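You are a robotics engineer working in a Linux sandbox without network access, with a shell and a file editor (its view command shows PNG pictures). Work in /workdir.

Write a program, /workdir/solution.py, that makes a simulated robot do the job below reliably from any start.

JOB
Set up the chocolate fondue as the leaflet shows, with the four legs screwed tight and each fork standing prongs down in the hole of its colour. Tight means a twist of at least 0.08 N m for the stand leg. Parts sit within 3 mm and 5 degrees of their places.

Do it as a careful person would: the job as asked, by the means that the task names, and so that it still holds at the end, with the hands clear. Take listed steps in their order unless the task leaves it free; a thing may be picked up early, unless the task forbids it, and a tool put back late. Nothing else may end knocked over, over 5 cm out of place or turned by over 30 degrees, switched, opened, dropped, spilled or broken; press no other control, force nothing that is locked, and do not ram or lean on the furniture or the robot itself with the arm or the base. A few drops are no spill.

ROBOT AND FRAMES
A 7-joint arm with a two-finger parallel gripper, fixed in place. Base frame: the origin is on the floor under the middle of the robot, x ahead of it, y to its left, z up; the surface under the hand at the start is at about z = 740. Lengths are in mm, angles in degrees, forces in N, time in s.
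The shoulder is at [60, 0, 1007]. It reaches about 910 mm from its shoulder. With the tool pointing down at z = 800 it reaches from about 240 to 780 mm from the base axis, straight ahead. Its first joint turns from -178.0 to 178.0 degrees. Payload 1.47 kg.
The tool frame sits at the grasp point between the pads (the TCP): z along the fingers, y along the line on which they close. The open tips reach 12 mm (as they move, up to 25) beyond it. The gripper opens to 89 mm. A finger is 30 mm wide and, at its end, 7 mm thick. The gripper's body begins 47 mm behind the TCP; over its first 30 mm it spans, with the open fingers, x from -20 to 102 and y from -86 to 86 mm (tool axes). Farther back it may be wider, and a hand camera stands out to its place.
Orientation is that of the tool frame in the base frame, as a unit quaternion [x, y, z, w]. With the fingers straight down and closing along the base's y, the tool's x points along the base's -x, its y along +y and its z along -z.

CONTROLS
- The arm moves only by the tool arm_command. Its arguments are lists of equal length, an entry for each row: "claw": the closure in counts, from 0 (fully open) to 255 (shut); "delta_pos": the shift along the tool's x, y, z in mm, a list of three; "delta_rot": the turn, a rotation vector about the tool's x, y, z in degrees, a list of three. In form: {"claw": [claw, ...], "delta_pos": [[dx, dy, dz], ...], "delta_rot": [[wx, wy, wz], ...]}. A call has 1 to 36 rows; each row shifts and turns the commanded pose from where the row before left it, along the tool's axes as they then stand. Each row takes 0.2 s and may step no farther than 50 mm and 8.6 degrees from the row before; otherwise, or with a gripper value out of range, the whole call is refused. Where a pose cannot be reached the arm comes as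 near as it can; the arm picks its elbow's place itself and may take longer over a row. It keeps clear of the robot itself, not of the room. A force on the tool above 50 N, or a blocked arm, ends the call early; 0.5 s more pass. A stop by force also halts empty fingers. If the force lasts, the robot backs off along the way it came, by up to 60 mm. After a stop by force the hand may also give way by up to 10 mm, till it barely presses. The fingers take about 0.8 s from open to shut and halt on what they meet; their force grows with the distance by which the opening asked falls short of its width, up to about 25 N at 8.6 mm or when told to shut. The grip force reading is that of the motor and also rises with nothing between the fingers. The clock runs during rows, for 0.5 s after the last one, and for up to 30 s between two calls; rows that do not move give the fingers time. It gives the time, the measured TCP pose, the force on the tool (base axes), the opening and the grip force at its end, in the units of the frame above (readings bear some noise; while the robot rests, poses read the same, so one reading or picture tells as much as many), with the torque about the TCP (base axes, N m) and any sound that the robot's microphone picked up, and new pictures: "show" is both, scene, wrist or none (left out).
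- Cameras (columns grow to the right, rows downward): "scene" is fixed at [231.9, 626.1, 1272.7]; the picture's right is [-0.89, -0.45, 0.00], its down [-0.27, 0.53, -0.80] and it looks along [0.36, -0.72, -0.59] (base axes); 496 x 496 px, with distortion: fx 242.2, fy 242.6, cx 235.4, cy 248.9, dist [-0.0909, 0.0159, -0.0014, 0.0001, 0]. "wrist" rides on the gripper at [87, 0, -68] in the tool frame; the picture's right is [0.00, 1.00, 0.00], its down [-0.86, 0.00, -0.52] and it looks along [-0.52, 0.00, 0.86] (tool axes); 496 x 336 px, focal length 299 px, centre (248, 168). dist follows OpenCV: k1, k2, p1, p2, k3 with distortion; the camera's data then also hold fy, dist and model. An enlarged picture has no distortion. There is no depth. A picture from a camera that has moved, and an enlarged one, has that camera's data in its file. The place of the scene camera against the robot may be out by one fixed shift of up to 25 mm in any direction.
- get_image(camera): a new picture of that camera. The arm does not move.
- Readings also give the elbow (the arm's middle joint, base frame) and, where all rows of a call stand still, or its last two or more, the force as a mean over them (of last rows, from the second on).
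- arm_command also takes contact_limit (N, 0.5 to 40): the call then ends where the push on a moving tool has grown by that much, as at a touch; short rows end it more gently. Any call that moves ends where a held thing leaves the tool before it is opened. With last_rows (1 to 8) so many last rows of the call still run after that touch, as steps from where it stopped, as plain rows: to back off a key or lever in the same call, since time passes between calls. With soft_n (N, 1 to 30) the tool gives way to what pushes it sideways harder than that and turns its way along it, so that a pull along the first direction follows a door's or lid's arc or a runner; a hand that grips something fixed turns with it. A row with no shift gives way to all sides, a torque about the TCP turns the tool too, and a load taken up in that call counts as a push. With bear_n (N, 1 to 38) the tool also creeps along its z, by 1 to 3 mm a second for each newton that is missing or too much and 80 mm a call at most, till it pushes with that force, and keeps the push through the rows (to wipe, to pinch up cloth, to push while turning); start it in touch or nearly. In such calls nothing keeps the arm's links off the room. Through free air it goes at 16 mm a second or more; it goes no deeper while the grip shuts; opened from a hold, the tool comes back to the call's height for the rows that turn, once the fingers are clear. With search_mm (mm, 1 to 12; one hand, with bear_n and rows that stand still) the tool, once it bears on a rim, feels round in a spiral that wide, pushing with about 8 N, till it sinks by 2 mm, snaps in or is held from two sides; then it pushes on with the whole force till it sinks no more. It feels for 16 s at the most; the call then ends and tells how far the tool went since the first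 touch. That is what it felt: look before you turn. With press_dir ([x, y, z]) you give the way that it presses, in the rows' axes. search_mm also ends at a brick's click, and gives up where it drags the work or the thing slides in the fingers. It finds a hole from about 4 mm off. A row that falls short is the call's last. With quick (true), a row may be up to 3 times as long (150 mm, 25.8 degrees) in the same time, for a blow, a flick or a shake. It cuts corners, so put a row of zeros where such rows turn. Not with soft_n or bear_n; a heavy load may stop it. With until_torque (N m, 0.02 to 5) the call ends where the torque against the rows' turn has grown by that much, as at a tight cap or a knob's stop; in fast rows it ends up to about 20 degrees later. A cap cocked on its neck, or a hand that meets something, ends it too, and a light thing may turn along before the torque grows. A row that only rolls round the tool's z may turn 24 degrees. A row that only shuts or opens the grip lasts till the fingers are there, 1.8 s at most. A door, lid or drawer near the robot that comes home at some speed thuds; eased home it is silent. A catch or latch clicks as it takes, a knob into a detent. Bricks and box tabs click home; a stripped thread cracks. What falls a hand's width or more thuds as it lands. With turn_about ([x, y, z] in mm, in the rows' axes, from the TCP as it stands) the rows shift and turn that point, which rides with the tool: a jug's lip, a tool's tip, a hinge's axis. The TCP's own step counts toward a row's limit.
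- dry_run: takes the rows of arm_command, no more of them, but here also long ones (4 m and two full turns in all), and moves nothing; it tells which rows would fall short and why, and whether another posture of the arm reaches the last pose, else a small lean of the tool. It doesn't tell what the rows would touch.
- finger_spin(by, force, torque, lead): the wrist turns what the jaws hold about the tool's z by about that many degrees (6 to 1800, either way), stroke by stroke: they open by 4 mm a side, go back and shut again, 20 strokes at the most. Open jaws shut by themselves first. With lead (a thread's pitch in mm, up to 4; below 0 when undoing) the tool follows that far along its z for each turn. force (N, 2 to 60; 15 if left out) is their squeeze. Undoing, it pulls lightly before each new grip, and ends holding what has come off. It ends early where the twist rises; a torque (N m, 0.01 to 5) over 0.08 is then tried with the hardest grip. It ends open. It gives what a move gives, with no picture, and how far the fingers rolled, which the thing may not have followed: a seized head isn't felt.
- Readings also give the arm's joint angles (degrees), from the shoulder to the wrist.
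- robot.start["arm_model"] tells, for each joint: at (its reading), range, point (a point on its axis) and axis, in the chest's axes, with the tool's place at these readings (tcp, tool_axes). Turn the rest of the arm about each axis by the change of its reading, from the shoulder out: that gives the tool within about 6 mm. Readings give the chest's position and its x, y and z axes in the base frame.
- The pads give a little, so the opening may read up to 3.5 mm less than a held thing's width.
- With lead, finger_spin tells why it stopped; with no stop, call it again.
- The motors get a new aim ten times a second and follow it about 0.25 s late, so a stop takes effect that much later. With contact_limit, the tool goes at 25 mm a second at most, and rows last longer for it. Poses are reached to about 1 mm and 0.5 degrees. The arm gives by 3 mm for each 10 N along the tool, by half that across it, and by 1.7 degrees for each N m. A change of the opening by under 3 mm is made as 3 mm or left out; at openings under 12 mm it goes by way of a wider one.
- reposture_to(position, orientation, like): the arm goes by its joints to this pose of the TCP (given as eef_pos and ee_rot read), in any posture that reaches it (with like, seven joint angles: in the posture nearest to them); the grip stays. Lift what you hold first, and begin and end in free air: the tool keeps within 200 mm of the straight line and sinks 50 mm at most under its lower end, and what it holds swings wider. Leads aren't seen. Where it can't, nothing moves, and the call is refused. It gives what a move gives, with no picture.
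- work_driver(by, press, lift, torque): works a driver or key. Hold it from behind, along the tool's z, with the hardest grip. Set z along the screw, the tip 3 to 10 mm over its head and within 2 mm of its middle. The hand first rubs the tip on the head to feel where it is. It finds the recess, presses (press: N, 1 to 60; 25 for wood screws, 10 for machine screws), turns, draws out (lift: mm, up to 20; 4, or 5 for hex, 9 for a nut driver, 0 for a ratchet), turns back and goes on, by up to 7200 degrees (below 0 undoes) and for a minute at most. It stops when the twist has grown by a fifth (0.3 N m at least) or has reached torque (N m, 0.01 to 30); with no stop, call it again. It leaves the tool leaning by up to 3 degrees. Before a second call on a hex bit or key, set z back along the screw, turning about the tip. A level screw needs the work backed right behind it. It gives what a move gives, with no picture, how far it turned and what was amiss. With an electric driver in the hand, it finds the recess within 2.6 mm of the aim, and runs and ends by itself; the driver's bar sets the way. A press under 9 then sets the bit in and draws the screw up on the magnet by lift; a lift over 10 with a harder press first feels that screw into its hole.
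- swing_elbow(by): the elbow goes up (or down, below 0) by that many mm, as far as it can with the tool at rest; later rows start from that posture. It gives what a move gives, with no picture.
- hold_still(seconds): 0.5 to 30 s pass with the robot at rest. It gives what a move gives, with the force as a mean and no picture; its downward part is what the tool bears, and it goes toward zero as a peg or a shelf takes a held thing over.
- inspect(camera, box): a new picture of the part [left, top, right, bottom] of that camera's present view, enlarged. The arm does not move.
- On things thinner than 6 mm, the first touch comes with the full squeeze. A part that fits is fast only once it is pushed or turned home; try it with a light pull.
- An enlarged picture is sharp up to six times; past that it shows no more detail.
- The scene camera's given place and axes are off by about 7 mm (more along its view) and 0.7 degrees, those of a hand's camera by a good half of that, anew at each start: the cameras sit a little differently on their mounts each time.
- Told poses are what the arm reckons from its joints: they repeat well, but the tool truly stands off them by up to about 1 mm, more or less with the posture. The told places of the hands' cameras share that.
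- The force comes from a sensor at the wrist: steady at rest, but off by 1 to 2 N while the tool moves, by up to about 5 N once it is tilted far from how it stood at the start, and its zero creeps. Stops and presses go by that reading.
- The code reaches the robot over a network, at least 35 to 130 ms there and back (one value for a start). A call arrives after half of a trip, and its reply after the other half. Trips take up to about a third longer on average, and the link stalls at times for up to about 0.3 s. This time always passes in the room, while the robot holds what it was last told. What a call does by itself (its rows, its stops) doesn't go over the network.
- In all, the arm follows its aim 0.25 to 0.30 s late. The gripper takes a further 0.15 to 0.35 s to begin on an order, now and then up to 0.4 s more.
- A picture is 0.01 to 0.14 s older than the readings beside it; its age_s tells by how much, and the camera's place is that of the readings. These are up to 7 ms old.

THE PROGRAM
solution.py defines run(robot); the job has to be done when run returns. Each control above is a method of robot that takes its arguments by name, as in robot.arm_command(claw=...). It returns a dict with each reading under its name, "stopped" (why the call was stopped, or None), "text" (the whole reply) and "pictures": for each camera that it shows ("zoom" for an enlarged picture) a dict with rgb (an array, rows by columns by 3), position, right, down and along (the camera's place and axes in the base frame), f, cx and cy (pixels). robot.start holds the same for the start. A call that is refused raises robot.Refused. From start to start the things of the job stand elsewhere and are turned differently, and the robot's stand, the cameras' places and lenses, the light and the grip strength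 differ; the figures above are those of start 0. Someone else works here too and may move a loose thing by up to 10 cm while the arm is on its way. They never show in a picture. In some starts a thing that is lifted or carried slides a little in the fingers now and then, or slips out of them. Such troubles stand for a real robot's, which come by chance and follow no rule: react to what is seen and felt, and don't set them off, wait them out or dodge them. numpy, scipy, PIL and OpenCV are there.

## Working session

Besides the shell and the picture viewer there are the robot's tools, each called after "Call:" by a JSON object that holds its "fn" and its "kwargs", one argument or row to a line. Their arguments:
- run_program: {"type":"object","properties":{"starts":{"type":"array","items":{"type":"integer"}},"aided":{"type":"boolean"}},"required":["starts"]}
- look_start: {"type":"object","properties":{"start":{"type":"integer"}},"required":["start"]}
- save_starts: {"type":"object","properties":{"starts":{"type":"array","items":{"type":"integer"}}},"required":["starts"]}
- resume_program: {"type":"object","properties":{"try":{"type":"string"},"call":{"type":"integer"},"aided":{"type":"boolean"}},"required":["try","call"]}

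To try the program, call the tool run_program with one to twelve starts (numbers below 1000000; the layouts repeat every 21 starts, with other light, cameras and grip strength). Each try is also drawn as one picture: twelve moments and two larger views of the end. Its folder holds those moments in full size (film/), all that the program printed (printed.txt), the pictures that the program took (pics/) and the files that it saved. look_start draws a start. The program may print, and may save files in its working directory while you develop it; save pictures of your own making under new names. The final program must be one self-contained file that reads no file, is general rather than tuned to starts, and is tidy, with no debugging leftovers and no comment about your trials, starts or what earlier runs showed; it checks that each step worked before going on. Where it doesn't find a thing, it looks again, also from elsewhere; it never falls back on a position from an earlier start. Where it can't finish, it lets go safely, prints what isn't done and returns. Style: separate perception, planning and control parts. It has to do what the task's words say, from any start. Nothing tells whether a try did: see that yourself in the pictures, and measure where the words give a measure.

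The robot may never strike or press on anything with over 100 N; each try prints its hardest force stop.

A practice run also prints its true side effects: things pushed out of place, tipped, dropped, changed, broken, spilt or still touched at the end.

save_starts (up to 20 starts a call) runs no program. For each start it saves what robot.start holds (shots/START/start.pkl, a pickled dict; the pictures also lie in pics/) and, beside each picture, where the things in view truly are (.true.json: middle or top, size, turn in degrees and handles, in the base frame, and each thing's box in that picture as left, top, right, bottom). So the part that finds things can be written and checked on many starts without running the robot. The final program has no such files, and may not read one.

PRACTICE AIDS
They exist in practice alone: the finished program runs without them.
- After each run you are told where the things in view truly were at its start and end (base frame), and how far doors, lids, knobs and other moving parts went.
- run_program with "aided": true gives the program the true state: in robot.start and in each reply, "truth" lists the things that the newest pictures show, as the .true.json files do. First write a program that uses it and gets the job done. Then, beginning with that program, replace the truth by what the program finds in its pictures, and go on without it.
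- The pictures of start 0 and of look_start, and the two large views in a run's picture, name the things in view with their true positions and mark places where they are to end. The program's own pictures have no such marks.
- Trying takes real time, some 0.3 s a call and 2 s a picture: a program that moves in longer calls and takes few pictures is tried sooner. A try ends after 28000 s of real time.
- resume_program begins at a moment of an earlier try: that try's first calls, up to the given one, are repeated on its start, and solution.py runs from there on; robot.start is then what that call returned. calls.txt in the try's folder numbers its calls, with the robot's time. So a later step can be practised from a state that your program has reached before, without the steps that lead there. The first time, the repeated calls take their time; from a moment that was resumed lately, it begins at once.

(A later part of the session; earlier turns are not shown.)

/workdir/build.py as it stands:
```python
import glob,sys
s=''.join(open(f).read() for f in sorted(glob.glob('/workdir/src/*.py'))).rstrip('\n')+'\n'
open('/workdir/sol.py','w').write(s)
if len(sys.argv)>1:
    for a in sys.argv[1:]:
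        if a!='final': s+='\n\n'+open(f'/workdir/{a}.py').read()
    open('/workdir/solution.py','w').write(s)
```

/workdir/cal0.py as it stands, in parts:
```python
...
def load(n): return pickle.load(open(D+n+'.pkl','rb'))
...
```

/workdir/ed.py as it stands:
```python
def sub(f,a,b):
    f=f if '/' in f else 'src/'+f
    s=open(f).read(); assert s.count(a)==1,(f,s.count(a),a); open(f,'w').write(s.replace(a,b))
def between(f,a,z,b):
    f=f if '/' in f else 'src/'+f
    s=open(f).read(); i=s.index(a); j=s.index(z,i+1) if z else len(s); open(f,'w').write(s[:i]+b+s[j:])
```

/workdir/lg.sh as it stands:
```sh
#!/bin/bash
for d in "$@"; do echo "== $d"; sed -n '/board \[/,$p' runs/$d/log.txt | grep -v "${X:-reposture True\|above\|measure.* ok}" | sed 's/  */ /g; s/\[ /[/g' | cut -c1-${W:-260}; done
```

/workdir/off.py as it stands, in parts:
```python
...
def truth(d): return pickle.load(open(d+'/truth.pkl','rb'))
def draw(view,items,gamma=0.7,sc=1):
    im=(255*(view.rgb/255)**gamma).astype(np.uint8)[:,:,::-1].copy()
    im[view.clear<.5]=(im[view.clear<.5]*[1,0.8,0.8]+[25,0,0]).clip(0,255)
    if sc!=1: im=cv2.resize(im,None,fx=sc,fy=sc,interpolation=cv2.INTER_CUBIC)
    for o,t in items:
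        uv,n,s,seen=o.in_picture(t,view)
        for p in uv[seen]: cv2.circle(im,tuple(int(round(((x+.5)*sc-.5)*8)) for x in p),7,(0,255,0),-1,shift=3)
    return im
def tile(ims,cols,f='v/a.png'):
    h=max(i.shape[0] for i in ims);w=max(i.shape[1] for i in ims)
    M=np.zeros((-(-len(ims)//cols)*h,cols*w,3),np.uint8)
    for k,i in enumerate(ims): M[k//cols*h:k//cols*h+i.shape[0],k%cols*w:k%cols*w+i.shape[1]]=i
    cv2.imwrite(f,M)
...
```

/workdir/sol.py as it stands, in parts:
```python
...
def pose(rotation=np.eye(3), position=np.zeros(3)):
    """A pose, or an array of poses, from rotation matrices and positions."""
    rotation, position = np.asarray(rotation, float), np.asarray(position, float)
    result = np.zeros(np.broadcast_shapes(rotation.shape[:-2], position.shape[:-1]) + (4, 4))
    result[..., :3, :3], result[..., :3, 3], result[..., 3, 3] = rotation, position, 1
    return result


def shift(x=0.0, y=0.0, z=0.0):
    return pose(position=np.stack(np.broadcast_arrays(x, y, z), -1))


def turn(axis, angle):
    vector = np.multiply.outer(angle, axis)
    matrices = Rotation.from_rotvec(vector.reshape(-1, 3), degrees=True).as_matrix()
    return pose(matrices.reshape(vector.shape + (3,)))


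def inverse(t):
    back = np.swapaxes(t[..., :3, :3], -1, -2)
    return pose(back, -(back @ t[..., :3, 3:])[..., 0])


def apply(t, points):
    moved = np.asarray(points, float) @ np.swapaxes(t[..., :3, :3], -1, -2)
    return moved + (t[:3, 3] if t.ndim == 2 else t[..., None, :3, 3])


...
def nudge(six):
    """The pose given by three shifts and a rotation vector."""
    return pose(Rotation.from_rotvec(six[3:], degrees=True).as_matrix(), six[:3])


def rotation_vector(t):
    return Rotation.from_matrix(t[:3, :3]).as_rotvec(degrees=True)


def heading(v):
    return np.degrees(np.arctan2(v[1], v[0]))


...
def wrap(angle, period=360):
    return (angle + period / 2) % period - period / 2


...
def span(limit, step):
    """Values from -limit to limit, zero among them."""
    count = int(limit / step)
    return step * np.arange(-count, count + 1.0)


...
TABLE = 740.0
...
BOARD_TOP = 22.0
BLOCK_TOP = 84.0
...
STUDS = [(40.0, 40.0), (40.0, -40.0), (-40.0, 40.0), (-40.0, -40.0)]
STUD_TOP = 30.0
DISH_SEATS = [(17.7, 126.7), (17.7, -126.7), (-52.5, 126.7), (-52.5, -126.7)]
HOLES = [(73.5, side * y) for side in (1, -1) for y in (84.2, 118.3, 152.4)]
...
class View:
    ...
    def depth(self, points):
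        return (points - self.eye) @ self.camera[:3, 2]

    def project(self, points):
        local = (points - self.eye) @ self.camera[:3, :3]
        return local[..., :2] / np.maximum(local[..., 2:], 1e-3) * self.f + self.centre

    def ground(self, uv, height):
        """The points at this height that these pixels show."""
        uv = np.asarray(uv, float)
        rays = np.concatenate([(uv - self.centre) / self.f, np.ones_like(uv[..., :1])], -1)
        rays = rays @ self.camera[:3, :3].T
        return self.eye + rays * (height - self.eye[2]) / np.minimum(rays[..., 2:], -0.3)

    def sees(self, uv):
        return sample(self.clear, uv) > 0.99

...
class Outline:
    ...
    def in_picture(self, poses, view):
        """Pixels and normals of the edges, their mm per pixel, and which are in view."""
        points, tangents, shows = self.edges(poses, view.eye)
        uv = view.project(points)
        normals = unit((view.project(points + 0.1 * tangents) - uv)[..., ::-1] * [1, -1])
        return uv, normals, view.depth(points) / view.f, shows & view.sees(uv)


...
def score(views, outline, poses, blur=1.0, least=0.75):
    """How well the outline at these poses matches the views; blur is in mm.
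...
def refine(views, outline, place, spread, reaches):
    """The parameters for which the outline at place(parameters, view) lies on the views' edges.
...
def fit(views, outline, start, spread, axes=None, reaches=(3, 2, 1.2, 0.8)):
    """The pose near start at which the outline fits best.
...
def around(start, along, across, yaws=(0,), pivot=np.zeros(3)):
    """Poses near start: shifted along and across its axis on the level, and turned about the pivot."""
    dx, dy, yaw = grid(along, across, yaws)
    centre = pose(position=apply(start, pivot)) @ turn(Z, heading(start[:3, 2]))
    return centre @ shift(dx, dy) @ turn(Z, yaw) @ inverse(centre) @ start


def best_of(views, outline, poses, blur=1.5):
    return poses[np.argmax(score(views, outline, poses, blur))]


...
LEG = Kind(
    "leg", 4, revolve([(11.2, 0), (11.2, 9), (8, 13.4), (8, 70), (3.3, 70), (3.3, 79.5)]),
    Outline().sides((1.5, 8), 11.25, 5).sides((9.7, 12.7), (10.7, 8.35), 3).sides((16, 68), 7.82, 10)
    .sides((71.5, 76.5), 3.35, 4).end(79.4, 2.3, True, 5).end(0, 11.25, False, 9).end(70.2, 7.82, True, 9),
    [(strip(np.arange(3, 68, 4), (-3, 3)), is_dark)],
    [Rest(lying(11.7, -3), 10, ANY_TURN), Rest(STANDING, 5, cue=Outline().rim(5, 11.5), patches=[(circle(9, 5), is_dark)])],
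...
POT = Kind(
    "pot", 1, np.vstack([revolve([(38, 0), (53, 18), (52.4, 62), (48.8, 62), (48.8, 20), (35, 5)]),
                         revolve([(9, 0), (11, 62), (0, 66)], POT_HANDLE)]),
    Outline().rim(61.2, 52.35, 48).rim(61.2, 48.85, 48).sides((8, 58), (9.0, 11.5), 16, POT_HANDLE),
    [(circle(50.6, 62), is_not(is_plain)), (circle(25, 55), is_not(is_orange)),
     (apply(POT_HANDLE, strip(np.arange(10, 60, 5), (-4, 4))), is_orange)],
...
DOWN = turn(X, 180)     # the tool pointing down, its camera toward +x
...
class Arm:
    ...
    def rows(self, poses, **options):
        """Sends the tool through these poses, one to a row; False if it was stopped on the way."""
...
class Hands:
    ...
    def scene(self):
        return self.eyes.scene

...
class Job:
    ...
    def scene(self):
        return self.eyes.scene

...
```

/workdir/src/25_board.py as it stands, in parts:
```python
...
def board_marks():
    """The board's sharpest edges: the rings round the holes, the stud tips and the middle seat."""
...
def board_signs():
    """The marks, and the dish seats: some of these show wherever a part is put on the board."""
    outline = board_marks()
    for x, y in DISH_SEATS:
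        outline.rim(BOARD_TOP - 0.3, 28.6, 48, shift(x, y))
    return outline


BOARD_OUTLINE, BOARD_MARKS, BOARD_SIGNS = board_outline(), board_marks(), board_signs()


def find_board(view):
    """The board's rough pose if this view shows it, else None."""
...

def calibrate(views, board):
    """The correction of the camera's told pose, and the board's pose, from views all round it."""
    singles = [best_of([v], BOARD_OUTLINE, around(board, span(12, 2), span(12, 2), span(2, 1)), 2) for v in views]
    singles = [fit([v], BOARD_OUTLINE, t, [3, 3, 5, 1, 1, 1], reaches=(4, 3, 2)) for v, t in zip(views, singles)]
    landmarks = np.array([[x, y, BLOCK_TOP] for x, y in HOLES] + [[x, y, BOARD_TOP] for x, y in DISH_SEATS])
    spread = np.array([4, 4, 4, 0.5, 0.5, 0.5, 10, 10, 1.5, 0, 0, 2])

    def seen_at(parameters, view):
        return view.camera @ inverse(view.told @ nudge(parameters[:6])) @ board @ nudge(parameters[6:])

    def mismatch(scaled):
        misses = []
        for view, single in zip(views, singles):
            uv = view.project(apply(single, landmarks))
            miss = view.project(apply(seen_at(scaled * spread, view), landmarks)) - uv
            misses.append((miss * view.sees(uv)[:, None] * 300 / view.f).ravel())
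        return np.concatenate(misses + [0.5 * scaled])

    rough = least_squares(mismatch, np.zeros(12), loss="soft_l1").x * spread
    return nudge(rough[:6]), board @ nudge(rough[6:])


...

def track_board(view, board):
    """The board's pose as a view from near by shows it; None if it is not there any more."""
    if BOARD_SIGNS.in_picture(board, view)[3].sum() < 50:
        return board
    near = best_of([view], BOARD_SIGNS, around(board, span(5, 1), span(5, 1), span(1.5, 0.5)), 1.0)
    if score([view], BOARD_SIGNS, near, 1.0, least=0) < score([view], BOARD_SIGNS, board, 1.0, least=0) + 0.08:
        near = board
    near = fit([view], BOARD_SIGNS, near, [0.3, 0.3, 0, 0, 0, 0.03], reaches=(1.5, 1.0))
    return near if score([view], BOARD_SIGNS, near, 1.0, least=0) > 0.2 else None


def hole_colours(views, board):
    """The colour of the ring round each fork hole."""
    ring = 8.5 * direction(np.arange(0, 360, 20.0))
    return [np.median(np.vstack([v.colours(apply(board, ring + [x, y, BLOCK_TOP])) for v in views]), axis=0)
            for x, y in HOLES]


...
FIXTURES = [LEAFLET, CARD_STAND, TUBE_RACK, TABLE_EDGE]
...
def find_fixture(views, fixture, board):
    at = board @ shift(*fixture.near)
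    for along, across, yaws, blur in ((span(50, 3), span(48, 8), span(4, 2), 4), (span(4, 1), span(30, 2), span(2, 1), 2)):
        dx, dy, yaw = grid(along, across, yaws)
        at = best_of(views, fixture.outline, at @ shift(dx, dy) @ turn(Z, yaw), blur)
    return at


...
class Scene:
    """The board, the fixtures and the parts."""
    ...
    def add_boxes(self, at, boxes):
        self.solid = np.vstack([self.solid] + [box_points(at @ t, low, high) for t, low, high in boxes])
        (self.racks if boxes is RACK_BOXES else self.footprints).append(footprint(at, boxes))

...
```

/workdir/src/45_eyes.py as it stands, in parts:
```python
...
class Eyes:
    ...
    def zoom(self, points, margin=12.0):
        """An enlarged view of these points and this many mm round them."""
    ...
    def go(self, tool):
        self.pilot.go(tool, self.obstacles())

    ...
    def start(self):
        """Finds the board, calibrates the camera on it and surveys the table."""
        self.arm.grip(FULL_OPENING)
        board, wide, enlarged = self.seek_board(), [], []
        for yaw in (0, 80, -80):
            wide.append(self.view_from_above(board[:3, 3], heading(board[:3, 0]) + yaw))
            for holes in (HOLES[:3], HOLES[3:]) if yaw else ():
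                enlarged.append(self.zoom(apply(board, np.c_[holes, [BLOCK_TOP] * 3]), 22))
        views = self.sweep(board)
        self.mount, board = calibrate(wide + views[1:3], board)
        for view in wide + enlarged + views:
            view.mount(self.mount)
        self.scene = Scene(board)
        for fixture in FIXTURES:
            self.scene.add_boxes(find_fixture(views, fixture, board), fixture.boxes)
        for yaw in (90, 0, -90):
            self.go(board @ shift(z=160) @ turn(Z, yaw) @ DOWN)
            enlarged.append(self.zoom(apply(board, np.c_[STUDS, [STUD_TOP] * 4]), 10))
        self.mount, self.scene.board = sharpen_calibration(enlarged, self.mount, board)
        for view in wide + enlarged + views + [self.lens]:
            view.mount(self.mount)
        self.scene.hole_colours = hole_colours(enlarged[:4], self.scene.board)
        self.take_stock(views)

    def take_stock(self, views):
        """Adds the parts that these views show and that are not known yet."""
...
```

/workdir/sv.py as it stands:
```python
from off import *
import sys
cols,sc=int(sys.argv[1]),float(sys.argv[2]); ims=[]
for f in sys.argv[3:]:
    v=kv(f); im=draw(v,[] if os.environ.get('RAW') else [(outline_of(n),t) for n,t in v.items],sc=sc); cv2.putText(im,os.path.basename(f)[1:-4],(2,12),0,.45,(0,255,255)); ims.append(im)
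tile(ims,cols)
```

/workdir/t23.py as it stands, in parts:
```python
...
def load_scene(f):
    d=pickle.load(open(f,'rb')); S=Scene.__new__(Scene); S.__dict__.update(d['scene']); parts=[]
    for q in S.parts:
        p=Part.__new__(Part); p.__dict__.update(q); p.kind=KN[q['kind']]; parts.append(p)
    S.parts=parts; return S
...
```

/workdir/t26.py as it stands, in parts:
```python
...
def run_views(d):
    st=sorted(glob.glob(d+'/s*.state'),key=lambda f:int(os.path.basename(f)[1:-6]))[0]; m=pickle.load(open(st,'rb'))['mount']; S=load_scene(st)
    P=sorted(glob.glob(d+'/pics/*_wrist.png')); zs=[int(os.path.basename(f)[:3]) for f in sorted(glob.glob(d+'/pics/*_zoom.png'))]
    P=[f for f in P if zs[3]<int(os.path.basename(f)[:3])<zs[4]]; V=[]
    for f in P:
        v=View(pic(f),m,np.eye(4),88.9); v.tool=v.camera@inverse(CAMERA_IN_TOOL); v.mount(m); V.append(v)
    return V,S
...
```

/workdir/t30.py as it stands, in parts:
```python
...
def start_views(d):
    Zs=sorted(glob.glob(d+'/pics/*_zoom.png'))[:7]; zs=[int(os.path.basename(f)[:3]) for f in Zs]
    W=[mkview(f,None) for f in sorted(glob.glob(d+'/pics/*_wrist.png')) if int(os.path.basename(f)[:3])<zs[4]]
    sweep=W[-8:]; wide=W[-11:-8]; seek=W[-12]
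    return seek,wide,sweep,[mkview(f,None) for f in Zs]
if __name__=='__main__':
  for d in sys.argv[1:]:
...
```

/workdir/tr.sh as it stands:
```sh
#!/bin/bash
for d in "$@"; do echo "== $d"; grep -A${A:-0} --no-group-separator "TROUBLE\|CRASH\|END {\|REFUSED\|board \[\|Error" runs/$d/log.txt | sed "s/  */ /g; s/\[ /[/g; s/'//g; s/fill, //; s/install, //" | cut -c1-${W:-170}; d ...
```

```bash
cd /workdir && cat > /tmp/p1.py <<'E'
from ed import *
between('25_board.py','def calibrate(','def track_board(','''def calibrate(views, outline, mount, board, limit):
    """Better values for the correction of the camera's told pose and for the board's pose.

    The outline is found in each view by itself, within limit of where it should be. Then both
    are chosen so that all views agree: first with these finds, then with the edges themselves.
    """
    def alone(view):
        middle = outline.rows[outline.in_picture(board, view)[3], :3].mean(0)
        at = board
        for reach, blur in ((limit, limit / 5), (limit / 4, limit / 10)):
            poses = around(at, span(reach, blur), span(reach, blur), span(limit / 6, 1), middle)
            at = best_of([view], outline, (shift(z=span(limit, limit / 2))[:, None] @ poses).reshape(-1, 4, 4), blur)
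        return fit([view], outline, at, [2, 2, 4, 0.5, 0.5, 0.5], reaches=(limit / 4, limit / 6))

    def seen_at(parameters, view):
        return view.camera @ inverse(view.told @ mount @ nudge(parameters[:6])) @ board @ nudge(parameters[6:])

    def mismatch(scaled, finds):
        misses = [(view.project(apply(seen_at(scaled * spread, view), marks)) - uv).ravel() * scale
                  for view, marks, uv, scale in finds]
        return np.concatenate(misses + [0.3 * scaled])

    spread, finds = np.array([4, 4, 4, 0.5, 0.5, 0.5, 10, 10, 0.3, 0, 0, 2]), []
    for view in views:
        view.mount(mount)
        at = alone(view)
        marks = LANDMARKS[view.sees(view.project(apply(at, LANDMARKS)))]
        finds.append((view, marks, view.project(apply(at, marks)), view.depth(board[:3, 3]) / view.f))
    rough = least_squares(mismatch, np.zeros(12), args=(finds,), loss="cauchy", f_scale=0.7).x * spread
    mount, board = mount @ nudge(rough[:6]), board @ nudge(rough[6:])
    fine = refine(views, outline, seen_at, [2, 2, 2, 0.4, 0.4, 0.4, 2, 2, 0.1, 0, 0, 0.5], limit / np.array([4, 6, 8]))
    return mount @ nudge(fine[:6]), board @ nudge(fine[6:])


''')
sub('25_board.py','board_marks(), board_signs()\n','''board_marks(), board_signs()
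LANDMARKS = np.array([[x, y, height] for places, height in ((HOLES, BLOCK_TOP), (STUDS, STUD_TOP), (DISH_SEATS, BOARD_TOP))
                      for x, y in places])
''')
E
python3 /tmp/p1.py; python3 build.py dev e6 >/dev/null
between(){ :; }
cat > t31.py <<'E'
from t30 import *
six=lambda t:np.r_[t[:3,3],rotation_vector(t)]
for d in sys.argv[1:]:
  try:
    seek,wide,sweep,en=start_views('runs/'+d); b=find_board(seek); t0=time.time()
    m,b=calibrate(wide+sweep[1:3],BOARD_OUTLINE,np.eye(4),b,12); r=six(m)
    m,b=calibrate(en,BOARD_MARKS,m,b,6.4)
    for v in wide+sweep+en: v.mount(m)
    print(d[:3],d[9:],r.round(1),six(m),six(b)[[0,1,2,5]],*['%d'%(100*score([v],BOARD_MARKS,b,.5,least=0)) for v in en],'|',*['%d'%(100*score([v],BOARD_SIGNS,b,1,least=0)) for v in wide],'%ds'%(time.time()-t0),flush=True)
  except Exception as e: print(d,repr(e))
E
export OMP_NUM_THREADS=1 OPENBLAS_NUM_THREADS=1; (python3 t31.py 018_start{105,106,107,110} & python3 t31.py 018_start{111,117,121,122}; wait) | sed 's/  */ /g'
```

```text
018 105 [-2.3 -3.6 4.1 -0.2 -0. 0.1] [-2.19 -3.39 2.94 -0.14 -0.04 0.31] [634.37 -19.96 740.61 -0.1 ] 82 89 85 87 45 51 50 | 57 57 57 9s
018 111 [ 5.6 4.4 -4. -0.2 -0.4 0. ] [ 5.09 4.63 -3.97 -0.13 -0.32 0.21] [463.15 435.01 739.39 44.8 ] 87 87 85 88 50 51 53 | 56 56 56 12s
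018 106 [ 1.4 -4.2 12.5 0.1 -0.3 0.2] [ 1.55 -5.1 11.62 -0.03 -0.39 -0.16] [537.99 344.36 740.2 44.75] 86 84 86 83 54 49 58 | 55 58 57 11s
018 117 [-1.1 -5.6 9.7 0.2 -0.1 0.4] [ 0.23 -5.34 8.39 0.24 -0.34 0.4 ] [634.22 -18.45 740.6 -0.1 ] 78 87 84 85 10 47 39 | 54 56 56 9s
018 107 [ 0.4 -1.7 8.4 0.4 0. 0.1] [ 0.78 -1.78 7.11 0.4 -0.02 0.18] [654.19 31.79 739.86 -0.77] 86 85 85 82 54 51 51 | 55 54 55 7s
018 121 [-1.1 2.1 -1.1 -0.1 -0. 0.3] [-1.57 2.35 -2.04 -0.11 0.02 0.39] [522.51 386.73 739.91 46.22] 87 87 87 87 57 52 41 | 58 59 60 8s
018 110 [-2.6 -0.2 -1.4 0.2 0.2 -0.4] [-2.63 -0.14 -2.69 0.17 0.16 -0.85] [416.38 506.99 740.1 44.28] 86 82 85 85 59 56 35 | 54 58 57 7s
018 122 [ 0.9 0.8 2.8 0.2 -0.2 -0. ] [ 1.52 0.34 1.96 0.17 -0.27 -0.5 ] [651.68 -26.81 739.87 0.03] 85 83 85 83 65 46 38 | 58 59 58 7s
```

```bash
cd /workdir && cat > /tmp/p1.py <<'E'
from ed import *
between('25_board.py','def calibrate(','def track_board(','''def calibrate(views, outline, mount, board, limit):
    """Better values for the correction of the camera's told pose and for the board's pose.

    The outline is found in each view by itself, within limit of where it should be. Then both
    are chosen so that the views agree. A shift of a whole view counts less than a misfit within
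    it, since the arm stands a little off its told pose.
    """
    def alone(view):
        middle = outline.rows[outline.in_picture(board, view)[3], :3].mean(0)
        at = board
        for reach, blur in ((limit, limit / 5), (limit / 4, limit / 10)):
            poses = around(at, span(reach, blur), span(reach, blur), span(limit / 6, 1), middle)
            at = best_of([view], outline, (shift(z=span(limit, limit / 2))[:, None] @ poses).reshape(-1, 4, 4), blur)
        return fit([view], outline, at, [2, 2, 4, 0.5, 0.5, 0.5], reaches=limit / np.array([4, 6, 8]))

    def mismatch(scaled):
        parameters, misses = scaled * spread, [scaled]
        for view, marks, uv in finds:
            at = view.camera @ inverse(view.told @ mount @ nudge(parameters[:6])) @ board @ nudge(parameters[6:])
            miss = (view.project(apply(at, marks)) - uv) * view.depth(board[:3, 3]) / view.f
            misses += [(miss - miss.mean(0)).ravel() / 0.25, miss.mean(0) / 0.4]
        return np.concatenate(misses)

    spread, finds = np.array([4, 4, 8, 0.5, 0.5, 0.5, 10, 10, 0.4, 0, 0, 2]), []
    board = shift(z=TABLE - board[2, 3]) @ board
    for view in views:
        view.mount(mount)
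        if outline.in_picture(board, view)[3].sum() > 60:
            at = alone(view)
            marks = LANDMARKS[view.sees(view.project(apply(at, LANDMARKS)))]
            finds.append((view, marks, view.project(apply(at, marks))))
    solved = least_squares(mismatch, np.zeros(12), loss="soft_l1", f_scale=1.5).x * spread
    return mount @ nudge(solved[:6]), board @ nudge(solved[6:])


''')
E
python3 /tmp/p1.py; python3 build.py dev e6 >/dev/null
cat > t31.py <<'E'
from t30 import *
six=lambda t:np.r_[t[:3,3],rotation_vector(t)]
def true_board(d):
    for f in sorted(glob.glob(d+'/v*.pkl')):
        for t in pickle.load(open(f,'rb'))['truth'] or []:
            if 'board' in t['name']: return t
if __name__=='__main__':
 for d in sys.argv[1:]:
  try:
    seek,wide,sweep,en=start_views('runs/'+d); b=find_board(seek); t0=time.time(); T=true_board('runs/'+d)
    m,b=calibrate(wide+sweep[1:3],BOARD_OUTLINE,np.eye(4),b,12); r=six(m)
    m,b=calibrate(wide+sweep+en,BOARD_SIGNS,m,b,6)
    for v in wide+sweep+en: v.mount(m)
    print(d[:3],d[9:],r.round(1),six(m),(b[:3,3]-np.r_[T['centre'][:2],740]),'%.2f'%wrap(heading(b[:3,0])-T['yaw']-90),*['%d'%(100*score([v],BOARD_MARKS,b,.5,least=0)) for v in en],'|',*['%d'%(100*score([v],BOARD_SIGNS,b,1,least=0)) for v in wide],T['yaw'],'%ds'%(time.time()-t0),flush=True)
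  except Exception as e: print(d,repr(e))
E
export OMP_NUM_THREADS=1 OPENBLAS_NUM_THREADS=1; (python3 t31.py 018_start{105,106,107,110} & python3 t31.py 018_start{111,117,121,122}; wait) | sed 's/  */ /g'
```

```text
018 105 [-2.7 -3.3 3.9 -0.1 0. 0.1] [-2.21 -2.6 3.17 0.04 -0.04 0.14] [-0.78 0.25 0.35] 0.08 78 86 58 57 21 49 45 | 56 56 54 -90.0 15s
018 111 [ 5.2 4.3 -4.1 -0.2 -0.4 0. ] [ 5.43 4.89 -4.6 -0.05 -0.37 0.01] [ 0.19 0.2 -0.23] 0.03 82 83 79 59 57 50 42 | 55 56 54 -45.0 15s
018 117 [-1.7 -5.4 9.6 0.3 -0. 0.3] [-1.48 -5.05 8.54 0.4 -0.04 0.37] [-0.81 1.37 0.37] -0.00 46 61 45 67 35 57 41 | 56 50 53 -90.0 14s
018 106 [ 0.2 -4.2 12.6 0.1 -0.2 0.1] [ 0.77 -4.35 11.08 0.11 -0.26 0.15] [0.06 0.38 0.56] 0.46 72 78 87 85 52 50 57 | 55 58 56 -46.0 14s
018 121 [-1.2 2.1 -1.3 -0.1 -0. 0.3] [-1.12 2.46 -2.3 -0.04 -0.08 0.35] [-0.56 0.88 0.25] 0.32 85 71 65 60 59 50 31 | 58 58 55 -44.0 14s
018 107 [-0.1 -2.2 8.1 0.3 0.1 0.1] [ 0.96 -1.72 6.57 0.47 -0.06 0.16] [ 0.24 0.88 -0.06] 0.34 75 81 78 50 56 49 40 | 54 54 52 -91.0 15s
018 122 [ 2.3 1. 2.2 0.3 -0.4 0.2] [ 1.21 0.46 1.14 0.23 -0.22 0.05] [-0.27 -0.01 0.34] -0.46 54 76 86 83 57 47 37 | 58 58 57 -90.0 16s
018 110 [-1.7 0.3 -1.1 0.2 0. -0.3] [-3.37 -0.11 -2.66 0.22 0.28 -0.28] [-0.49 0.94 0.13] -0.22 68 70 80 80 62 56 36 | 54 58 56 -46.0 16s
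```

```bash
cd /workdir && for s in 105 107 111; do echo == $s; grep "gripped\|track\|on_seat" runs/018_start$s/log.txt | sed 's/  */ /g; s/\[ /[/g; s/T\[.*//; s/v[0-9][0-9][0-9]//g' | cut -d' ' -f4- | head -24 | cut -c1-70 | paste - - ; done
```

```text
== 105
gripped w16.1 [-1.2 0.2 0.3] [0. -0. 0.2] 0.38 	gripped w16.1 [-0.2 0.2 0. ] [0. 0. 0.] 0.42 
track [-0.5 0. ] 0.03 s0.60 n280 	track [-0.4 -0.5] 0.14 s0.61 n503 
on_seat leg [0.4 0.7 -0.9] [-0.1 0.3 -0. ] 0.54 ['', ''] 	gripped w16.1 [-0.4 0.1 -0.3] [0.2 0. -0.2] 0.55 
gripped w16.1 [-1.6 0.3 0. ] [0. 0. 0.] 0.38 	track [0.3 0.1] -0.07 s0.60 n264 
track [-0.5 0. ] 0.08 s0.62 n497 	on_seat leg [0.8 -0. -0.9] [-0.3 -0.5 0. ] 0.57 ['', ''] 
gripped w16.1 [-2.8 -0.2 0.9] [0. -0. 0.] 0.36 	gripped w16.1 [-3.2 0.4 1.4] [-0.2 -0. -0.4] 0.40 
gripped w16.1 [-2.7 1. 1.2] [-0.2 -0. -0.5] 0.45 	gripped w16.1 [-0.1 0. -0. ] [0. 0. 0.] 0.36 
track [0.7 -0.1] -0.03 s0.71 n161 	track [-0.8 -0.1] 0.05 s0.62 n493 
on_seat leg [-0.2 0.1 0.8] [0.1 0.2 -0. ] 0.56 ['', ''] 	gripped w16.1 [-0.5 0.6 -0.2] [-0. 0. 0.] 0.40 
gripped w16.1 [-1.2 -0. 0.5] [-0.2 0. -0.4] 0.48 	gripped w15.6 [-0.3 1.2 0. ] [0. 0. 0.] 0.41 
track [0.9 1.1] 0.02 s0.70 n151 	track [-0.4 -0.3] -0.03 s0.65 n144 
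track [-1.5 -0.4] -0.32 s0.62 n492 	on_seat leg [0.7 -0. -1. ] [-0.4 0.3 0. ] 0.58 ['', ''] 
== 107
gripped w16.1 [-1. -0.8 0.3] [0. 0. 0.1] 0.39 	gripped w16.1 [0.1 -0.2 -0. ] [0. 0. 0.] 0.53 
track [-0.6 0.4] 0.00 s0.60 n287 	track [0.4 -0.5] 0.00 s0.57 n509 
on_seat leg [0.7 0.2 0.9] [0. -0.2 -0. ] 0.60 ['', ''] 	gripped w16.1 [-1.2 0.1 0.8] [0.1 -0. 0.1] 0.69 
gripped w16.1 [0. -0.1 0. ] [0. 0. 0.] 0.56 	track [0. 0.1] -0.06 s0.60 n256 
track [-0.2 -0.2] -0.01 s0.57 n497 	on_seat leg [0.2 0.2 0.8] [-0.1 -0. -0. ] 0.64 ['', ''] 
gripped w16.1 [1.8 -0.6 -0.4] [0. 0. 0.2] 0.40 	gripped w16.1 [0.1 -0.5 0. ] [0. 0. 0.] 0.54 
track [0.1 0.2] -0.03 s0.68 n158 	track [-0.7 -0.3] 0.06 s0.59 n492 
on_seat leg [0.5 0.4 0.5] [0. -0. -0.] 0.58 ['', ''] 	gripped w16.1 [-2.9 -0.6 -1.5] [-0. -0. 0.1] 0.29 
gripped w16.1 [-0. 0.1 0. ] [0.3 0. 0.4] 0.66 	gripped w16.1 [-0.4 -0.1 0. ] [0. 0. 0.] 0.45 
track [-0.2 1.2] -0.02 s0.67 n146 	track [-0.1 -0.8] -0.01 s0.59 n492 
on_seat leg [-0.4 -0.4 1.3] [0.1 0. -0. ] 0.59 ['', ''] 	gripped w46.4 [-0.8 -0.5 0. ] [0. 0. 0.] 0.68 
track [-0.2 -0. ] -0.00 s0.62 n56 	track [0.5 -0.2] 0.05 s0.58 n434 
== 111
gripped w16.0 [0.7 -0.4 0.9] [-0.3 0. 0.2] 0.52 	gripped w16.0 [0. -0. -0.] [0. 0. 0.] 0.49 
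track [-0.2 0.1] 0.06 s0.59 n279 	track [0.2 -0. ] 0.06 s0.59 n501 
on_seat leg [0.1 -0.1 1.3] [-0.2 0. -0. ] 0.58 ['', ''] 	gripped w16.0 [0.4 -0.3 0.5] [-0.1 0. 0.1] 0.52 
gripped w16.0 [0.1 -0.3 -0. ] [0. 0. 0.] 0.52 	track [-0.5 -0. ] -0.02 s0.59 n272 
track [0.5 -0.5] -0.07 s0.59 n495 	on_seat leg [-0.2 0.3 0.6] [-0.1 0.1 0. ] 0.61 ['', ''] 
gripped w21.2 [-0.7 0.7 0.1] [-0. -0. 0.] 0.59 	gripped w16.0 [0. -0.4 -0. ] [-0.1 0. -0.1] 0.50 
gripped w16.0 [0.2 0.1 0. ] [0. 0. 0.] 0.46 	track [-0.3 -0.1] -0.04 s0.69 n166 
track [-0.3 -0.2] 0.03 s0.60 n492 	on_seat leg [0.6 -0.1 1.9] [-0.1 0.2 -0. ] 0.54 ['', ''] 
gripped w16.0 [-0. -0.6 0.1] [-0.1 0. 0.2] 0.47 	gripped w16.0 [0.4 -0.4 0.6] [0.3 -0. -0.2] 0.55 
gripped w16.0 [0.3 -0.3 0. ] [0. 0. 0.] 0.43 	track [1.2 2. ] -0.97 s0.65 n149 
track [-0.9 -1.9] 1.01 s0.60 n492 	on_seat leg [-0.6 -0.1 1. ] [-0. 0.1 -0. ] 0.59 ['', ''] 
gripped w46.4 [-0. -0.1 -0. ] [0. 0. 0.] 0.81 	track [-0.4 -0.2] 0.03 s0.59 n100 
```

```bash
cd /workdir && cat > /tmp/p1.py <<'E'
from ed import *
between('45_eyes.py','        self.mount, board = calibrate(wide + views[1:3], board)','        self.take_stock(views)\n','''        self.mount, board = calibrate(wide + views[1:3], BOARD_OUTLINE, np.eye(4), board, 12)
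        for view in views + [self.lens]:
            view.mount(self.mount)
        self.scene = scene = Scene(board)
        for fixture in FIXTURES:
            scene.add_boxes(find_fixture(views, fixture, board), fixture.boxes)
        for yaw in (90, 0, -90):
            self.go(board @ shift(z=160) @ turn(Z, yaw) @ DOWN)
            enlarged.append(self.zoom(apply(board, np.c_[STUDS, [STUD_TOP] * 4]), 10))
        for _ in range(3):
            self.mount, scene.board = calibrate(wide + views + enlarged, BOARD_SIGNS, self.mount, scene.board, 6)
            for view in wide + views + enlarged + [self.lens]:
                view.mount(self.mount)
            if score(wide, BOARD_SIGNS, scene.board) > 0.48:
                break
        scene.hole_colours = hole_colours(enlarged[:4], scene.board)
''')
between('25_board.py','    if BOARD_SIGNS.in_picture(board, view)[3].sum() < 50:','    if score([view], BOARD_SIGNS, near, 1.0, least=0) <','''    seen = BOARD_SIGNS.in_picture(board, view)[3].sum()
    if seen < 50:
        return board
    near = best_of([view], BOARD_SIGNS, around(board, span(5, 1), span(5, 1), span(1.5 * (seen > 300), 0.5)), 1.0)
''')
E
python3 /tmp/p1.py; python3 build.py dev e6 >/dev/null
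export OMP_NUM_THREADS=1 OPENBLAS_NUM_THREADS=1; (python3 t31.py 014_start{0,1,2,3} 013_start10 & python3 t31.py 014_start{4,5,6,10} 013_start4 ; wait) | sed 's/  */ /g'
```

```text
014_start0 TypeError("'NoneType' object is not subscriptable")
014_start1 TypeError("'NoneType' object is not subscriptable")
014_start2 TypeError("'NoneType' object is not subscriptable")
014_start3 TypeError("'NoneType' object is not subscriptable")
013 10 [-1.5 -4.3 -2.9 0.2 0.1 -0.4] [-1.58 -3.9 -3.77 0.3 0.07 -0.39] [ 0.39 -0.26 0.3 ] 0.01 79 83 82 74 55 47 39 | 58 58 57 -45.0 14s
014_start4 TypeError("'NoneType' object is not subscriptable")
014_start5 TypeError("'NoneType' object is not subscriptable")
014_start6 TypeError("'NoneType' object is not subscriptable")
014_start10 TypeError("'NoneType' object is not subscriptable")
013 4 [-3.5 4. -4.4 0.5 0.1 -0.7] [-3.33 5.33 -5.22 0.71 0.08 -0.66] [-0.27 -1.23 0.2 ] -0.04 80 87 58 52 50 39 30 | 53 56 51 -45.0 14s
```

```bash
cd /workdir && grep -h "on_seat leg" runs/018_start{121,122,110,117,106}/log.txt | sed 's/  */ /g; s/\[ /[/g' | cut -c1-150; grep -h "finger_spin" runs/018_start*/log.txt | grep -v "rose to the torque" | grep "stopped" | sed 's/  */ /g' | cut -c1-520 | head -5
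```

```text
 144 364.6 on_seat leg [0. 0.3 7.3] [0.3 -0. -0. ] 0.52 ['v018', 'v019'] 
 146 353.8 on_seat leg [0.3 0.5 6.5] [0.7 -0.7 -0. ] 0.53 ['v018', 'v019'] 
 158 374.9 on_seat leg [-0.4 0.3 0.2] [0.1 0.2 -0. ] 0.53 ['v021', 'v022'] 
 232 605.3 on_seat leg [0.1 0.4 0.6] [-0. 0.1 0. ] 0.61 ['v035', 'v036'] 
 313 831.2 on_seat leg [-0. 0.6 0.6] [0.1 0.2 0. ] 0.57 ['v048', 'v049'] 
 159 386.3 on_seat leg [0.8 0.1 -0.4] [0.4 -0.3 -0. ] 0.56 ['v019', 'v020'] 
 348 784.4 on_seat leg [0.6 -0.7 -0.3] [-0.1 -0.2 0. ] 0.62 ['v055', 'v056'] T[nd leg [1.8 -1.2 -1.8] y-122.0 t0]
 688 1502.8 on_seat leg [1.4 -0.6 -0.8] [0.4 -0.1 0. ] 0.52 ['v133', 'v134'] 
 145 266.5 on_seat leg [4.3 -5.9 -7.1] [-0.5 -0.2 -0. ] 0.03 ['v017', 'v018'] 
 361 757.1 on_seat leg [-0.5 -0.7 9.6] [0.3 0.4 -0. ] 0.43 ['v076', 'v077'] 
 135 255.8 > finger_spin {'by': 360, 'lead': 1.0, 'torque': 0.16} | mean force: [-0.06, -0.3, 0.04] ; ft_torque: [0.03, 0.02, 0.0] ; gripper_width: 0.0 ; fingers rolled: 190.0 ; strokes: 2 ; stopped: the grip shut on nothing
 137 258.9 > finger_spin {'by': 1800, 'lead': 1.0, 'torque': 0.16} | mean force: [-0.03, -0.26, -0.04] ; ft_torque: [0.05, -0.01, 0.0] ; gripper_width: 0.0 ; fingers rolled: 0.0 ; strokes: 0 ; stopped: the jaws are shut, and hold nothing
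```

```bash
cd /workdir && RAW=1 python3 sv.py 2 1 runs/018_start121/v01[89]_seat.pkl && cp v/a.png v/b.png && python3 sv.py 2 1 runs/018_start121/v01[89]_seat.pkl && python3 -c "
import cv2,numpy as np
cv2.imwrite('v/a.png',np.vstack([cv2.imread('v/b.png'),cv2.imread('v/a.png')]))"
```

```text
(no output)
```

View /workdir/v/a.png

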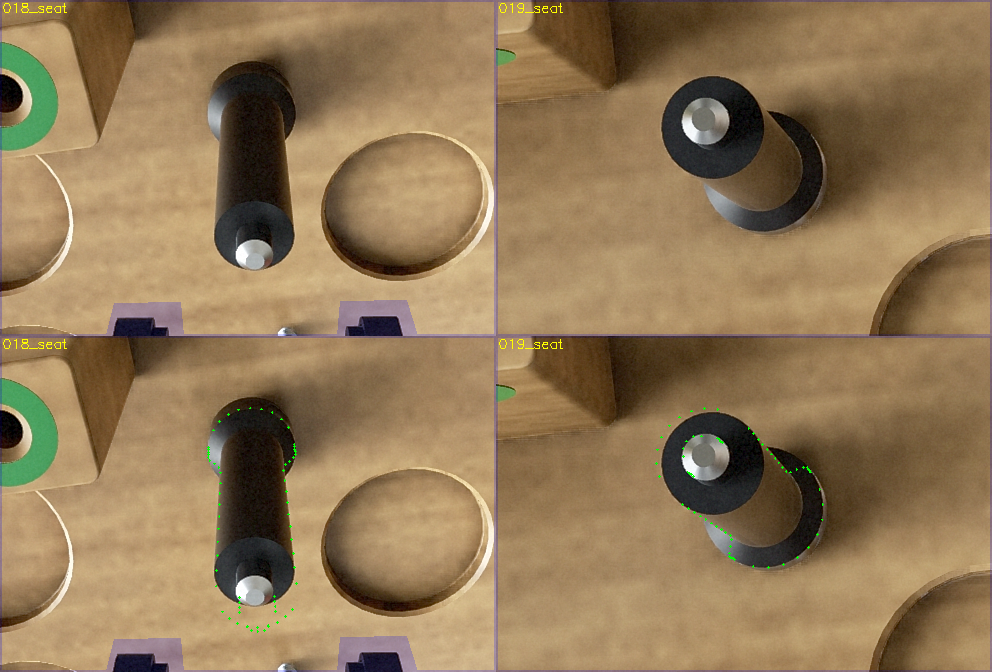

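```bash
cd /workdir && W=190 ./tr.sh 018_start{105,117,110}; grep -h "left the tool" runs/018_start{105,117}/log.txt | grep ">" | cut -c1-330
```

```text
== 018_start105
 66 137.3 board [634.4 -20. 741.1 0. 0. -0.3] mount [-2.2 -2.9 2.5 -0.1 -0. 0.5] []
 301 680.1 TROUBLE the arm was stopped: stopped in row 8: the held thing left the tool; the commanded pose is now the measured one | [put_down, bring, follow] [386.2 276.9 840.7] w0.0
 334 739.6 TROUBLE the leg is not in the grip | [take, check_grip] [395.7 264.6 769.8] w0.0
 816 1678.4 CRASH ~~~~~~~~~^^^^^^^^^^^^^^^^^^^^^^^^
ValueError: cannot convert float NaN to integer
 816 1678.4 END {} 9 cpu 113
== 018_start117
 61 128.3 board [634.2 -18.5 742.1 0. 0. -0.1] mount [0.2 -4.9 6.9 0.3 -0.3 0.4] []
 182 416.8 TROUBLE the arm was stopped: stopped in row 8: the held thing left the tool; the commanded pose is now the measured one | [put_down, bring, follow] [762. -136.2 889.3] w0.0
 220 484.8 TROUBLE the arm was stopped: stopped in row 5: the held thing left the tool; the commanded pose is now the measured one | [put_down, bring, follow] [766.8 -132.9 848.7] w0.0
 386 857.7 TROUBLE the leg is not where it was | [approach] [382.5 250.7 835.1] w27.9
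 451 973.5 TROUBLE the arm was stopped: stopped in row 19: the held thing left the tool; the commanded pose is now the measured one | [seat, insert, bring, follow] [593.9 23.3 882.4] w0.0
 890 1886.6 TROUBLE the leg was moved | [review] [602.7 -303.7 1006.4] w88.4
1123 2331.0 TROUBLE no leg was found | [choose] [663.9 -316.9 1007.7] w88.4
1360 2806.2 TROUBLE no leg was found | [choose] [657.7 -342.3 1007.2] w88.4
1731 3420.4 TROUBLE the middle right fork does not sit right | [seat] [585.3 -17.9 1009.7] w20.4
1766 3469.3 TROUBLE the fork was moved | [review] [618.5 -320.7 1006.6] w88.8
1768 3469.3 TROUBLE no fork was found | [choose] [618.5 -320.7 1006.6] w88.8
1887 3687.1 END {front right leg: no leg was found, middle right fork: no fork was found} 5 cpu 439
== 018_start110
 76 153.7 board [416.4 507. 739.4 0. 0. 43.9] mount [-2.7 -0.7 -2. 0.1 0.2 -0.5] [(leg, 1)]
 551 1289.0 TROUBLE no leg was found | [choose] [790.3 341.8 998.1] w88.8
 787 1742.7 TROUBLE no leg was found | [choose] [463.2 -2.7 1006.4] w88.8
1025 2177.0 TROUBLE no leg was found | [choose] [652. 267.5 1006.6] w88.8
1292 2561.5 TROUBLE the inner left fork does not sit right | [seat] [393.2 472.6 1006.7] w20.7
1444 2918.1 TROUBLE the fork was moved | [review] [643.3 296.4 1008.9] w88.4
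1536 3124.3 TROUBLE no fork was found | [choose] [666.4 364.9 1007.9] w88.4
1601 3244.4 TROUBLE the fork cant be put down as it is held | [seat, insert, bring] [223.5 663.4 784.8] w11.8
1614 3261.8 TROUBLE the fork cant be reached | [plan_move] [221.7 573.4 1040.5] w20.7
1619 3271.4 TROUBLE the fork cant be reached | [plan_move] [221.1 574.8 1040.6] w20.7
1676 3388.8 TROUBLE the fork is not where it was | [approach] [610.9 -78.2 848.1] w23.7
1706 3470.5 TROUBLE the fork is not where it was | [approach] [616.7 -126.4 844.8] w24.1
1806 3690.4 TROUBLE the fork is not in the grip | [take, check_grip] [628.2 -66.9 779.8] w0.0
1923 3919.8 TROUBLE the outer left fork does not sit right | [seat] [394.5 473.8 1006.2] w20.4
1976 4015.2 TROUBLE the fork was moved | [review] [613.9 116.6 1001.4] w88.8
2003 4054.9 TROUBLE the fork is not in the grip | [take, check_grip] [629.8 93.9 768.5] w0.0
2052 4157.0 END {front right leg: no leg was found, inner left fork: no fork was found, middle right fork: "the fork cant be reached", middle left fork: the fork is not in the grip, outer le
 301  680.1    > arm_command {} | ft_torque: [-0.04, 0.02, 0.02] ; gripper_width: 0.0 ; stopped in row 8: the held thing left the tool; the commanded pose is now the measured one
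 182  416.8    > arm_command {} | ft_torque: [0.01, 0.06, -0.01] ; gripper_width: 0.0 ; stopped in row 8: the held thing left the tool; the commanded pose is now the measured one
 220  484.8    > arm_command {} | ft_torque: [0.01, 0.07, 0.0] ; gripper_width: 0.0 ; stopped in row 5: the held thing left the tool; the commanded pose is now the measured one
 451  973.5    > arm_command {} | ft_torque: [-0.01, 0.05, -0.02] ; gripper_width: 0.0 ; stopped in row 19: the held thing left the tool; the commanded pose is now the measured one
```

```bash
cd /workdir && X="reposture True\|above\|track" W=175 ./lg.sh 018_start110 | awk '$1>=1240 && $1<=1293 || $1>=1575 && $1<=1602 || $1>=1880 && $1<=1924' | cut -d' ' -f2- | sed 's/T\[/[/g'; X="reposture True\|above\|track" W=175 ./lg.sh 018_start117 | awk '$1>=1690 && $1<=1731'
```

```text
2486.5 lowered 0.6 touch [50. 30. -7. 107. 6. 44. -5.]
2494.7 on_seat dish [-0.6 0.1 0.2] [0.2 0.3 -0. ] 0.78 ['v334', 'v335'] [g dish [-0.7 0. 0.6] y-55.0 t0]
2496.1 STATE ==== inner left fork
2499.9 plan fork c54 w12 h123 ln12 sk0 cam+1 tilt78 END [68. 57. 1. 50. 12. 81. 25.] cpu 312
2508.2 measure fork ok 0.70 [210.5 609.9 764. ] moved [0.3 -1.7 0. ] 0.3 v337
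2522.1 gripped w11.8 [0.4 -0.3 -0. ] [0. 0. 0.2] 0.49 v338
2530.1 in_hand w11.8 [-0.8 0.4 0.2] [-0.1 -0. -0.3] 0.41 0.60 v339 [e fork [0.3 0.7 -1.3] y-20.0 t0]
2548.1 lowered 2.1 touch [66. 48. -12. 113. -12. -60. 13.]
2561.5 on_seat fork [0. -0.1 3.2] [0. 0.1 -0. ] 0.53 ['v341', 'v342'] [e fork [0.7 -0.4 0.6] y-20.0 t0]
2561.5 TROUBLE the inner left fork does not sit right | ['fill', 'install', 'seat'] [393.2 472.6 1006.7] w20.7
3216.5 on_seat fork [-0.2 -0.1 1.6] [-2. -1.1 -0. ] 0.65 ['v432', 'v433'] [e fork [-1.9 1.9 0.6] y20.0 t2]
3218.0 STATE ==== middle right fork
3222.0 plan fork c64 w12 h124 ln12 sk0 cam+1 tilt78 END [67. 57. 3. 52. 17. 76. 22.] cpu 524
3230.5 measure fork ok 0.67 [186.3 638.7 764. ] moved [0.2 -1.2 0. ] -0.3 v435
3244.4 gripped w11.8 [0.5 -0.7 0.1] [0. 0. 0.2] 0.54 v436
3244.4 TROUBLE the fork can't be put down as it is held | ['fill', 'install', 'seat', 'insert', 'bring'] [223.5 663.4 784.8] w11.8
3849.5 measure fork NO 0.13 [690.1 237.6 764. ] moved [0. 0. 0.] 0.0 v518
3854.3 measure fork ok 0.32 [648.2 -42.4 764. ] moved [5. -7. 0.] -2.8 v519
3854.3 SEARCHED fork [707.5 11.1 763.8] lacks 0
3855.4 STATE ==== outer left fork
3863.5 plan fork c66 w12 h124 ln6 sk0 cam+1 tilt84 END [73. 52. -0. 60. 18. 66. 24.] cpu 696
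3878.2 measure fork ok 0.68 [161.7 667.5 764. ] moved [0.2 -0.7 0. ] -0.2 v521
3892.1 gripped w11.8 [0.4 -0.3 0. ] [-0. -0. -0.2] 0.66 v522
3900.2 in_hand w11.8 [-0.8 -0.3 0.1] [0. 0. 0.3] 0.50 0.55 v523 [e fork [-0.4 0.5 -1.3] y-37.0 t1]
3911.1 lowered 2.0 touch [105. 68. -49. 108. 14. -56. 39.]
3919.8 on_seat fork [-0.2 0.1 3.2] [2.5 -1.5 -0. ] 0.61 ['v525', 'v526'] [e fork [-1.6 -3.9 0.6] y-37.0 t3]
3919.8 TROUBLE the outer left fork does not sit right | ['fill', 'install', 'seat'] [394.5 473.8 1006.2] w20.4
1690 3341.0 on_seat fork [0.3 -0.2 -0. ] [2.4 -0.5 -0. ] 0.62 ['v418', 'v419'] T[e fork [-0.1 -3.6 -2.1] y-29.0 t2]
1691 3342.4 STATE ==== middle right fork
1694 3346.5 plan fork c84 w12 h125 ln0 sk0 cam+1 tilt90 END [23. 49. 0. 64. -0. 67. 18.] cpu 417
1698 3354.6 measure fork ok 0.68 [642.5 260.8 764. ] moved [-2. -0.2 0. ] 0.0 v421
1709 3368.8 gripped w11.6 [-0. -2.2 0. ] [-0. 0. 0.2] 0.45 v422
1713 3380.2 in_hand w11.6 [-11.2 0.5 5.9] [0. -16.1 0.1] 0.18 0.29 v423 T[e fork [3. 3.3 9.5] y-14.0 t0]
1720 3390.8 lowered 45.3 touch [-41. 62. 7. 72. 91. 104. -132.]
1721 3404.7 > arm_command {'bear_n': 5, 'search_mm': 4} | mean force: [0.01, -0.16, 2.32] ; ft_torque: [0.06, -0.25, -0.09] ; gripper_width: 11.6 ; the tool went since the fir
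1721 3404.7 settled [10.7 -0.6 -64.8]
1731 3420.4 on_seat fork [-0.2 0.3 1.7] [-5.9 -3.1 -0.2] 0.21 ['v425', 'v426'] 
1731 3420.4 TROUBLE the middle right fork does not sit right | ['fill', 'install', 'seat'] [585.3 -17.9 1009.7] w20.4
```

```bash
cd /workdir && cat t23.py | head -12; python3 - <<'E'
from t31 import *
d='runs/018_start110'; S=load_scene(sorted(glob.glob(d+'/s*.state'),key=lambda f:int(os.path.basename(f)[1:-6]))[0])
print([(p.middle,heading(p.at[:3,2]).round()) for p in S.parts if p.kind is LEG])
T={}
for f in sorted(glob.glob(d+'/v0[0-1]*.pkl')):
    for t in pickle.load(open(f,'rb'))['truth'] or []:
        if 'leg' in t['name'] and 'leaf' not in t['name']: T.setdefault(tuple(np.round(np.array(t['centre'])/10)),t)
for t in T.values(): print(t['centre'],t['yaw'],t['tilt'],apply(inverse(S.board),t['centre']))
E
```

```text
from off import *
import sys
def load_scene(f):
    d=pickle.load(open(f,'rb')); S=Scene.__new__(Scene); S.__dict__.update(d['scene']); parts=[]
    for q in S.parts:
        p=Part.__new__(Part); p.__dict__.update(q); p.kind=KN[q['kind']]; parts.append(p)
    S.parts=parts; return S
if __name__=='__main__':
  for f in sys.argv[1:]:
    S=load_scene(f)
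    for p in S.parts:
        if p.kind in (FORK,LEG): print(p.kind.name,p.middle,'%.0f'%heading(p.at[:3,2]),p.colour,p.placed)
[(array([746.12, 242.84, 749.62]), np.float64(-106.0)), (array([494.94,  39.22, 749.62]), np.float64(10.0)), (array([588.13, 121.7 , 749.62]), np.float64(-75.0))]
```

Call:
{"fn": "look_start", "kwargs": {
  "start": 110
}}

```text
clock: 0.0
eef_pos: [44.5, 515.2, 1068.1]
ee_rot: [0.0, 1.0, 0.0, 0.0]
wrist_force: [0.0, 0.0, 0.0]
ft_torque: [0.0, 0.0, 0.0]
gripper_width: 88.8
grasp_force: 0.0
joint angles: [91.4, 7.2, 0.3, 91.6, 0.0, 81.1, -88.3]
elbow: [57.0, 89.0, 1291.0]
chest position: [-0.0, -0.0, 1007.2]
chest axes: [[1.0, 0.0002, 0.0], [-0.0002, 1.0, 0.0], [0.0, 0.0, 1.0]]
pictures: runs/019_start110/pics/000_scene.png, runs/019_start110/pics/000_wrist.png
```

```bash
cd /workdir && python3 - <<'E'
from t31 import *
d='runs/009_start15'
T=truth('runs/008_start5')
T=T if isinstance(T,list) else list(T.values())
S=load_scene(sorted(glob.glob('runs/018_start110/s*.state'),key=lambda f:int(os.path.basename(f)[1:-6]))[0])
for t in T:
    if isinstance(t,dict) and 'stand leg' in t['name']: print(t['centre'],t['yaw'],t['tilt'],apply(inverse(S.board),t['centre']))
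V,_=run_views('runs/018_start110')
tile([draw(v,[(LEG.outline,p.at) for p in S.parts if p.kind is LEG],sc=.66) for v in V],4)
E
```

```text
(no output)
```

View /workdir/v/a.png

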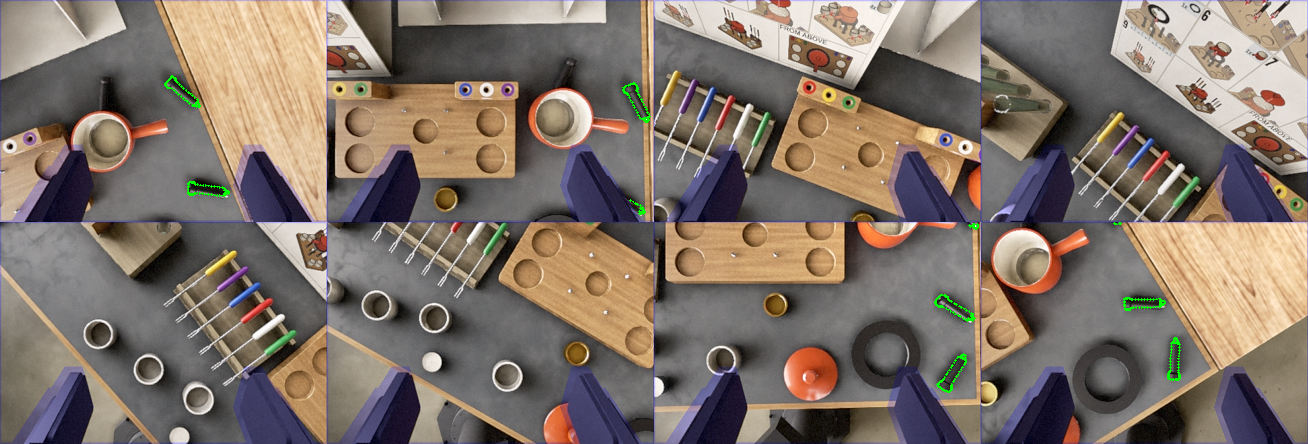

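```bash
cd /workdir && python3 - <<'E'
from t31 import *
d='runs/018_start110'
V,S=run_views(d)
p=V[0].ground([106/.66,100/.66],750); print(p,apply(inverse(S.board),p),[q.middle for q in S.parts if q.kind is POT])
ims=[]
for f in sorted(glob.glob(d+'/v*_above.pkl'))[:40]:
    v=kv(f); uv=v.project(p)
    if v.sees(uv[None])[0] and 30<uv[0]<466 and 30<uv[1]<306:
        c=cv2.getRectSubPix(draw(v,[]),(100,100),tuple(map(float,uv))); c=cv2.resize(c,None,fx=2,fy=2,interpolation=cv2.INTER_CUBIC); cv2.putText(c,os.path.basename(f)[1:4],(2,12),0,.45,(0,255,255)); ims.append(c)
tile(ims[:12],6)
E
```

```text
[673.6  379.39 750.  ] [  96.59 -270.34   10.63] [array([625.69, 320.7 , 771.  ])]
```

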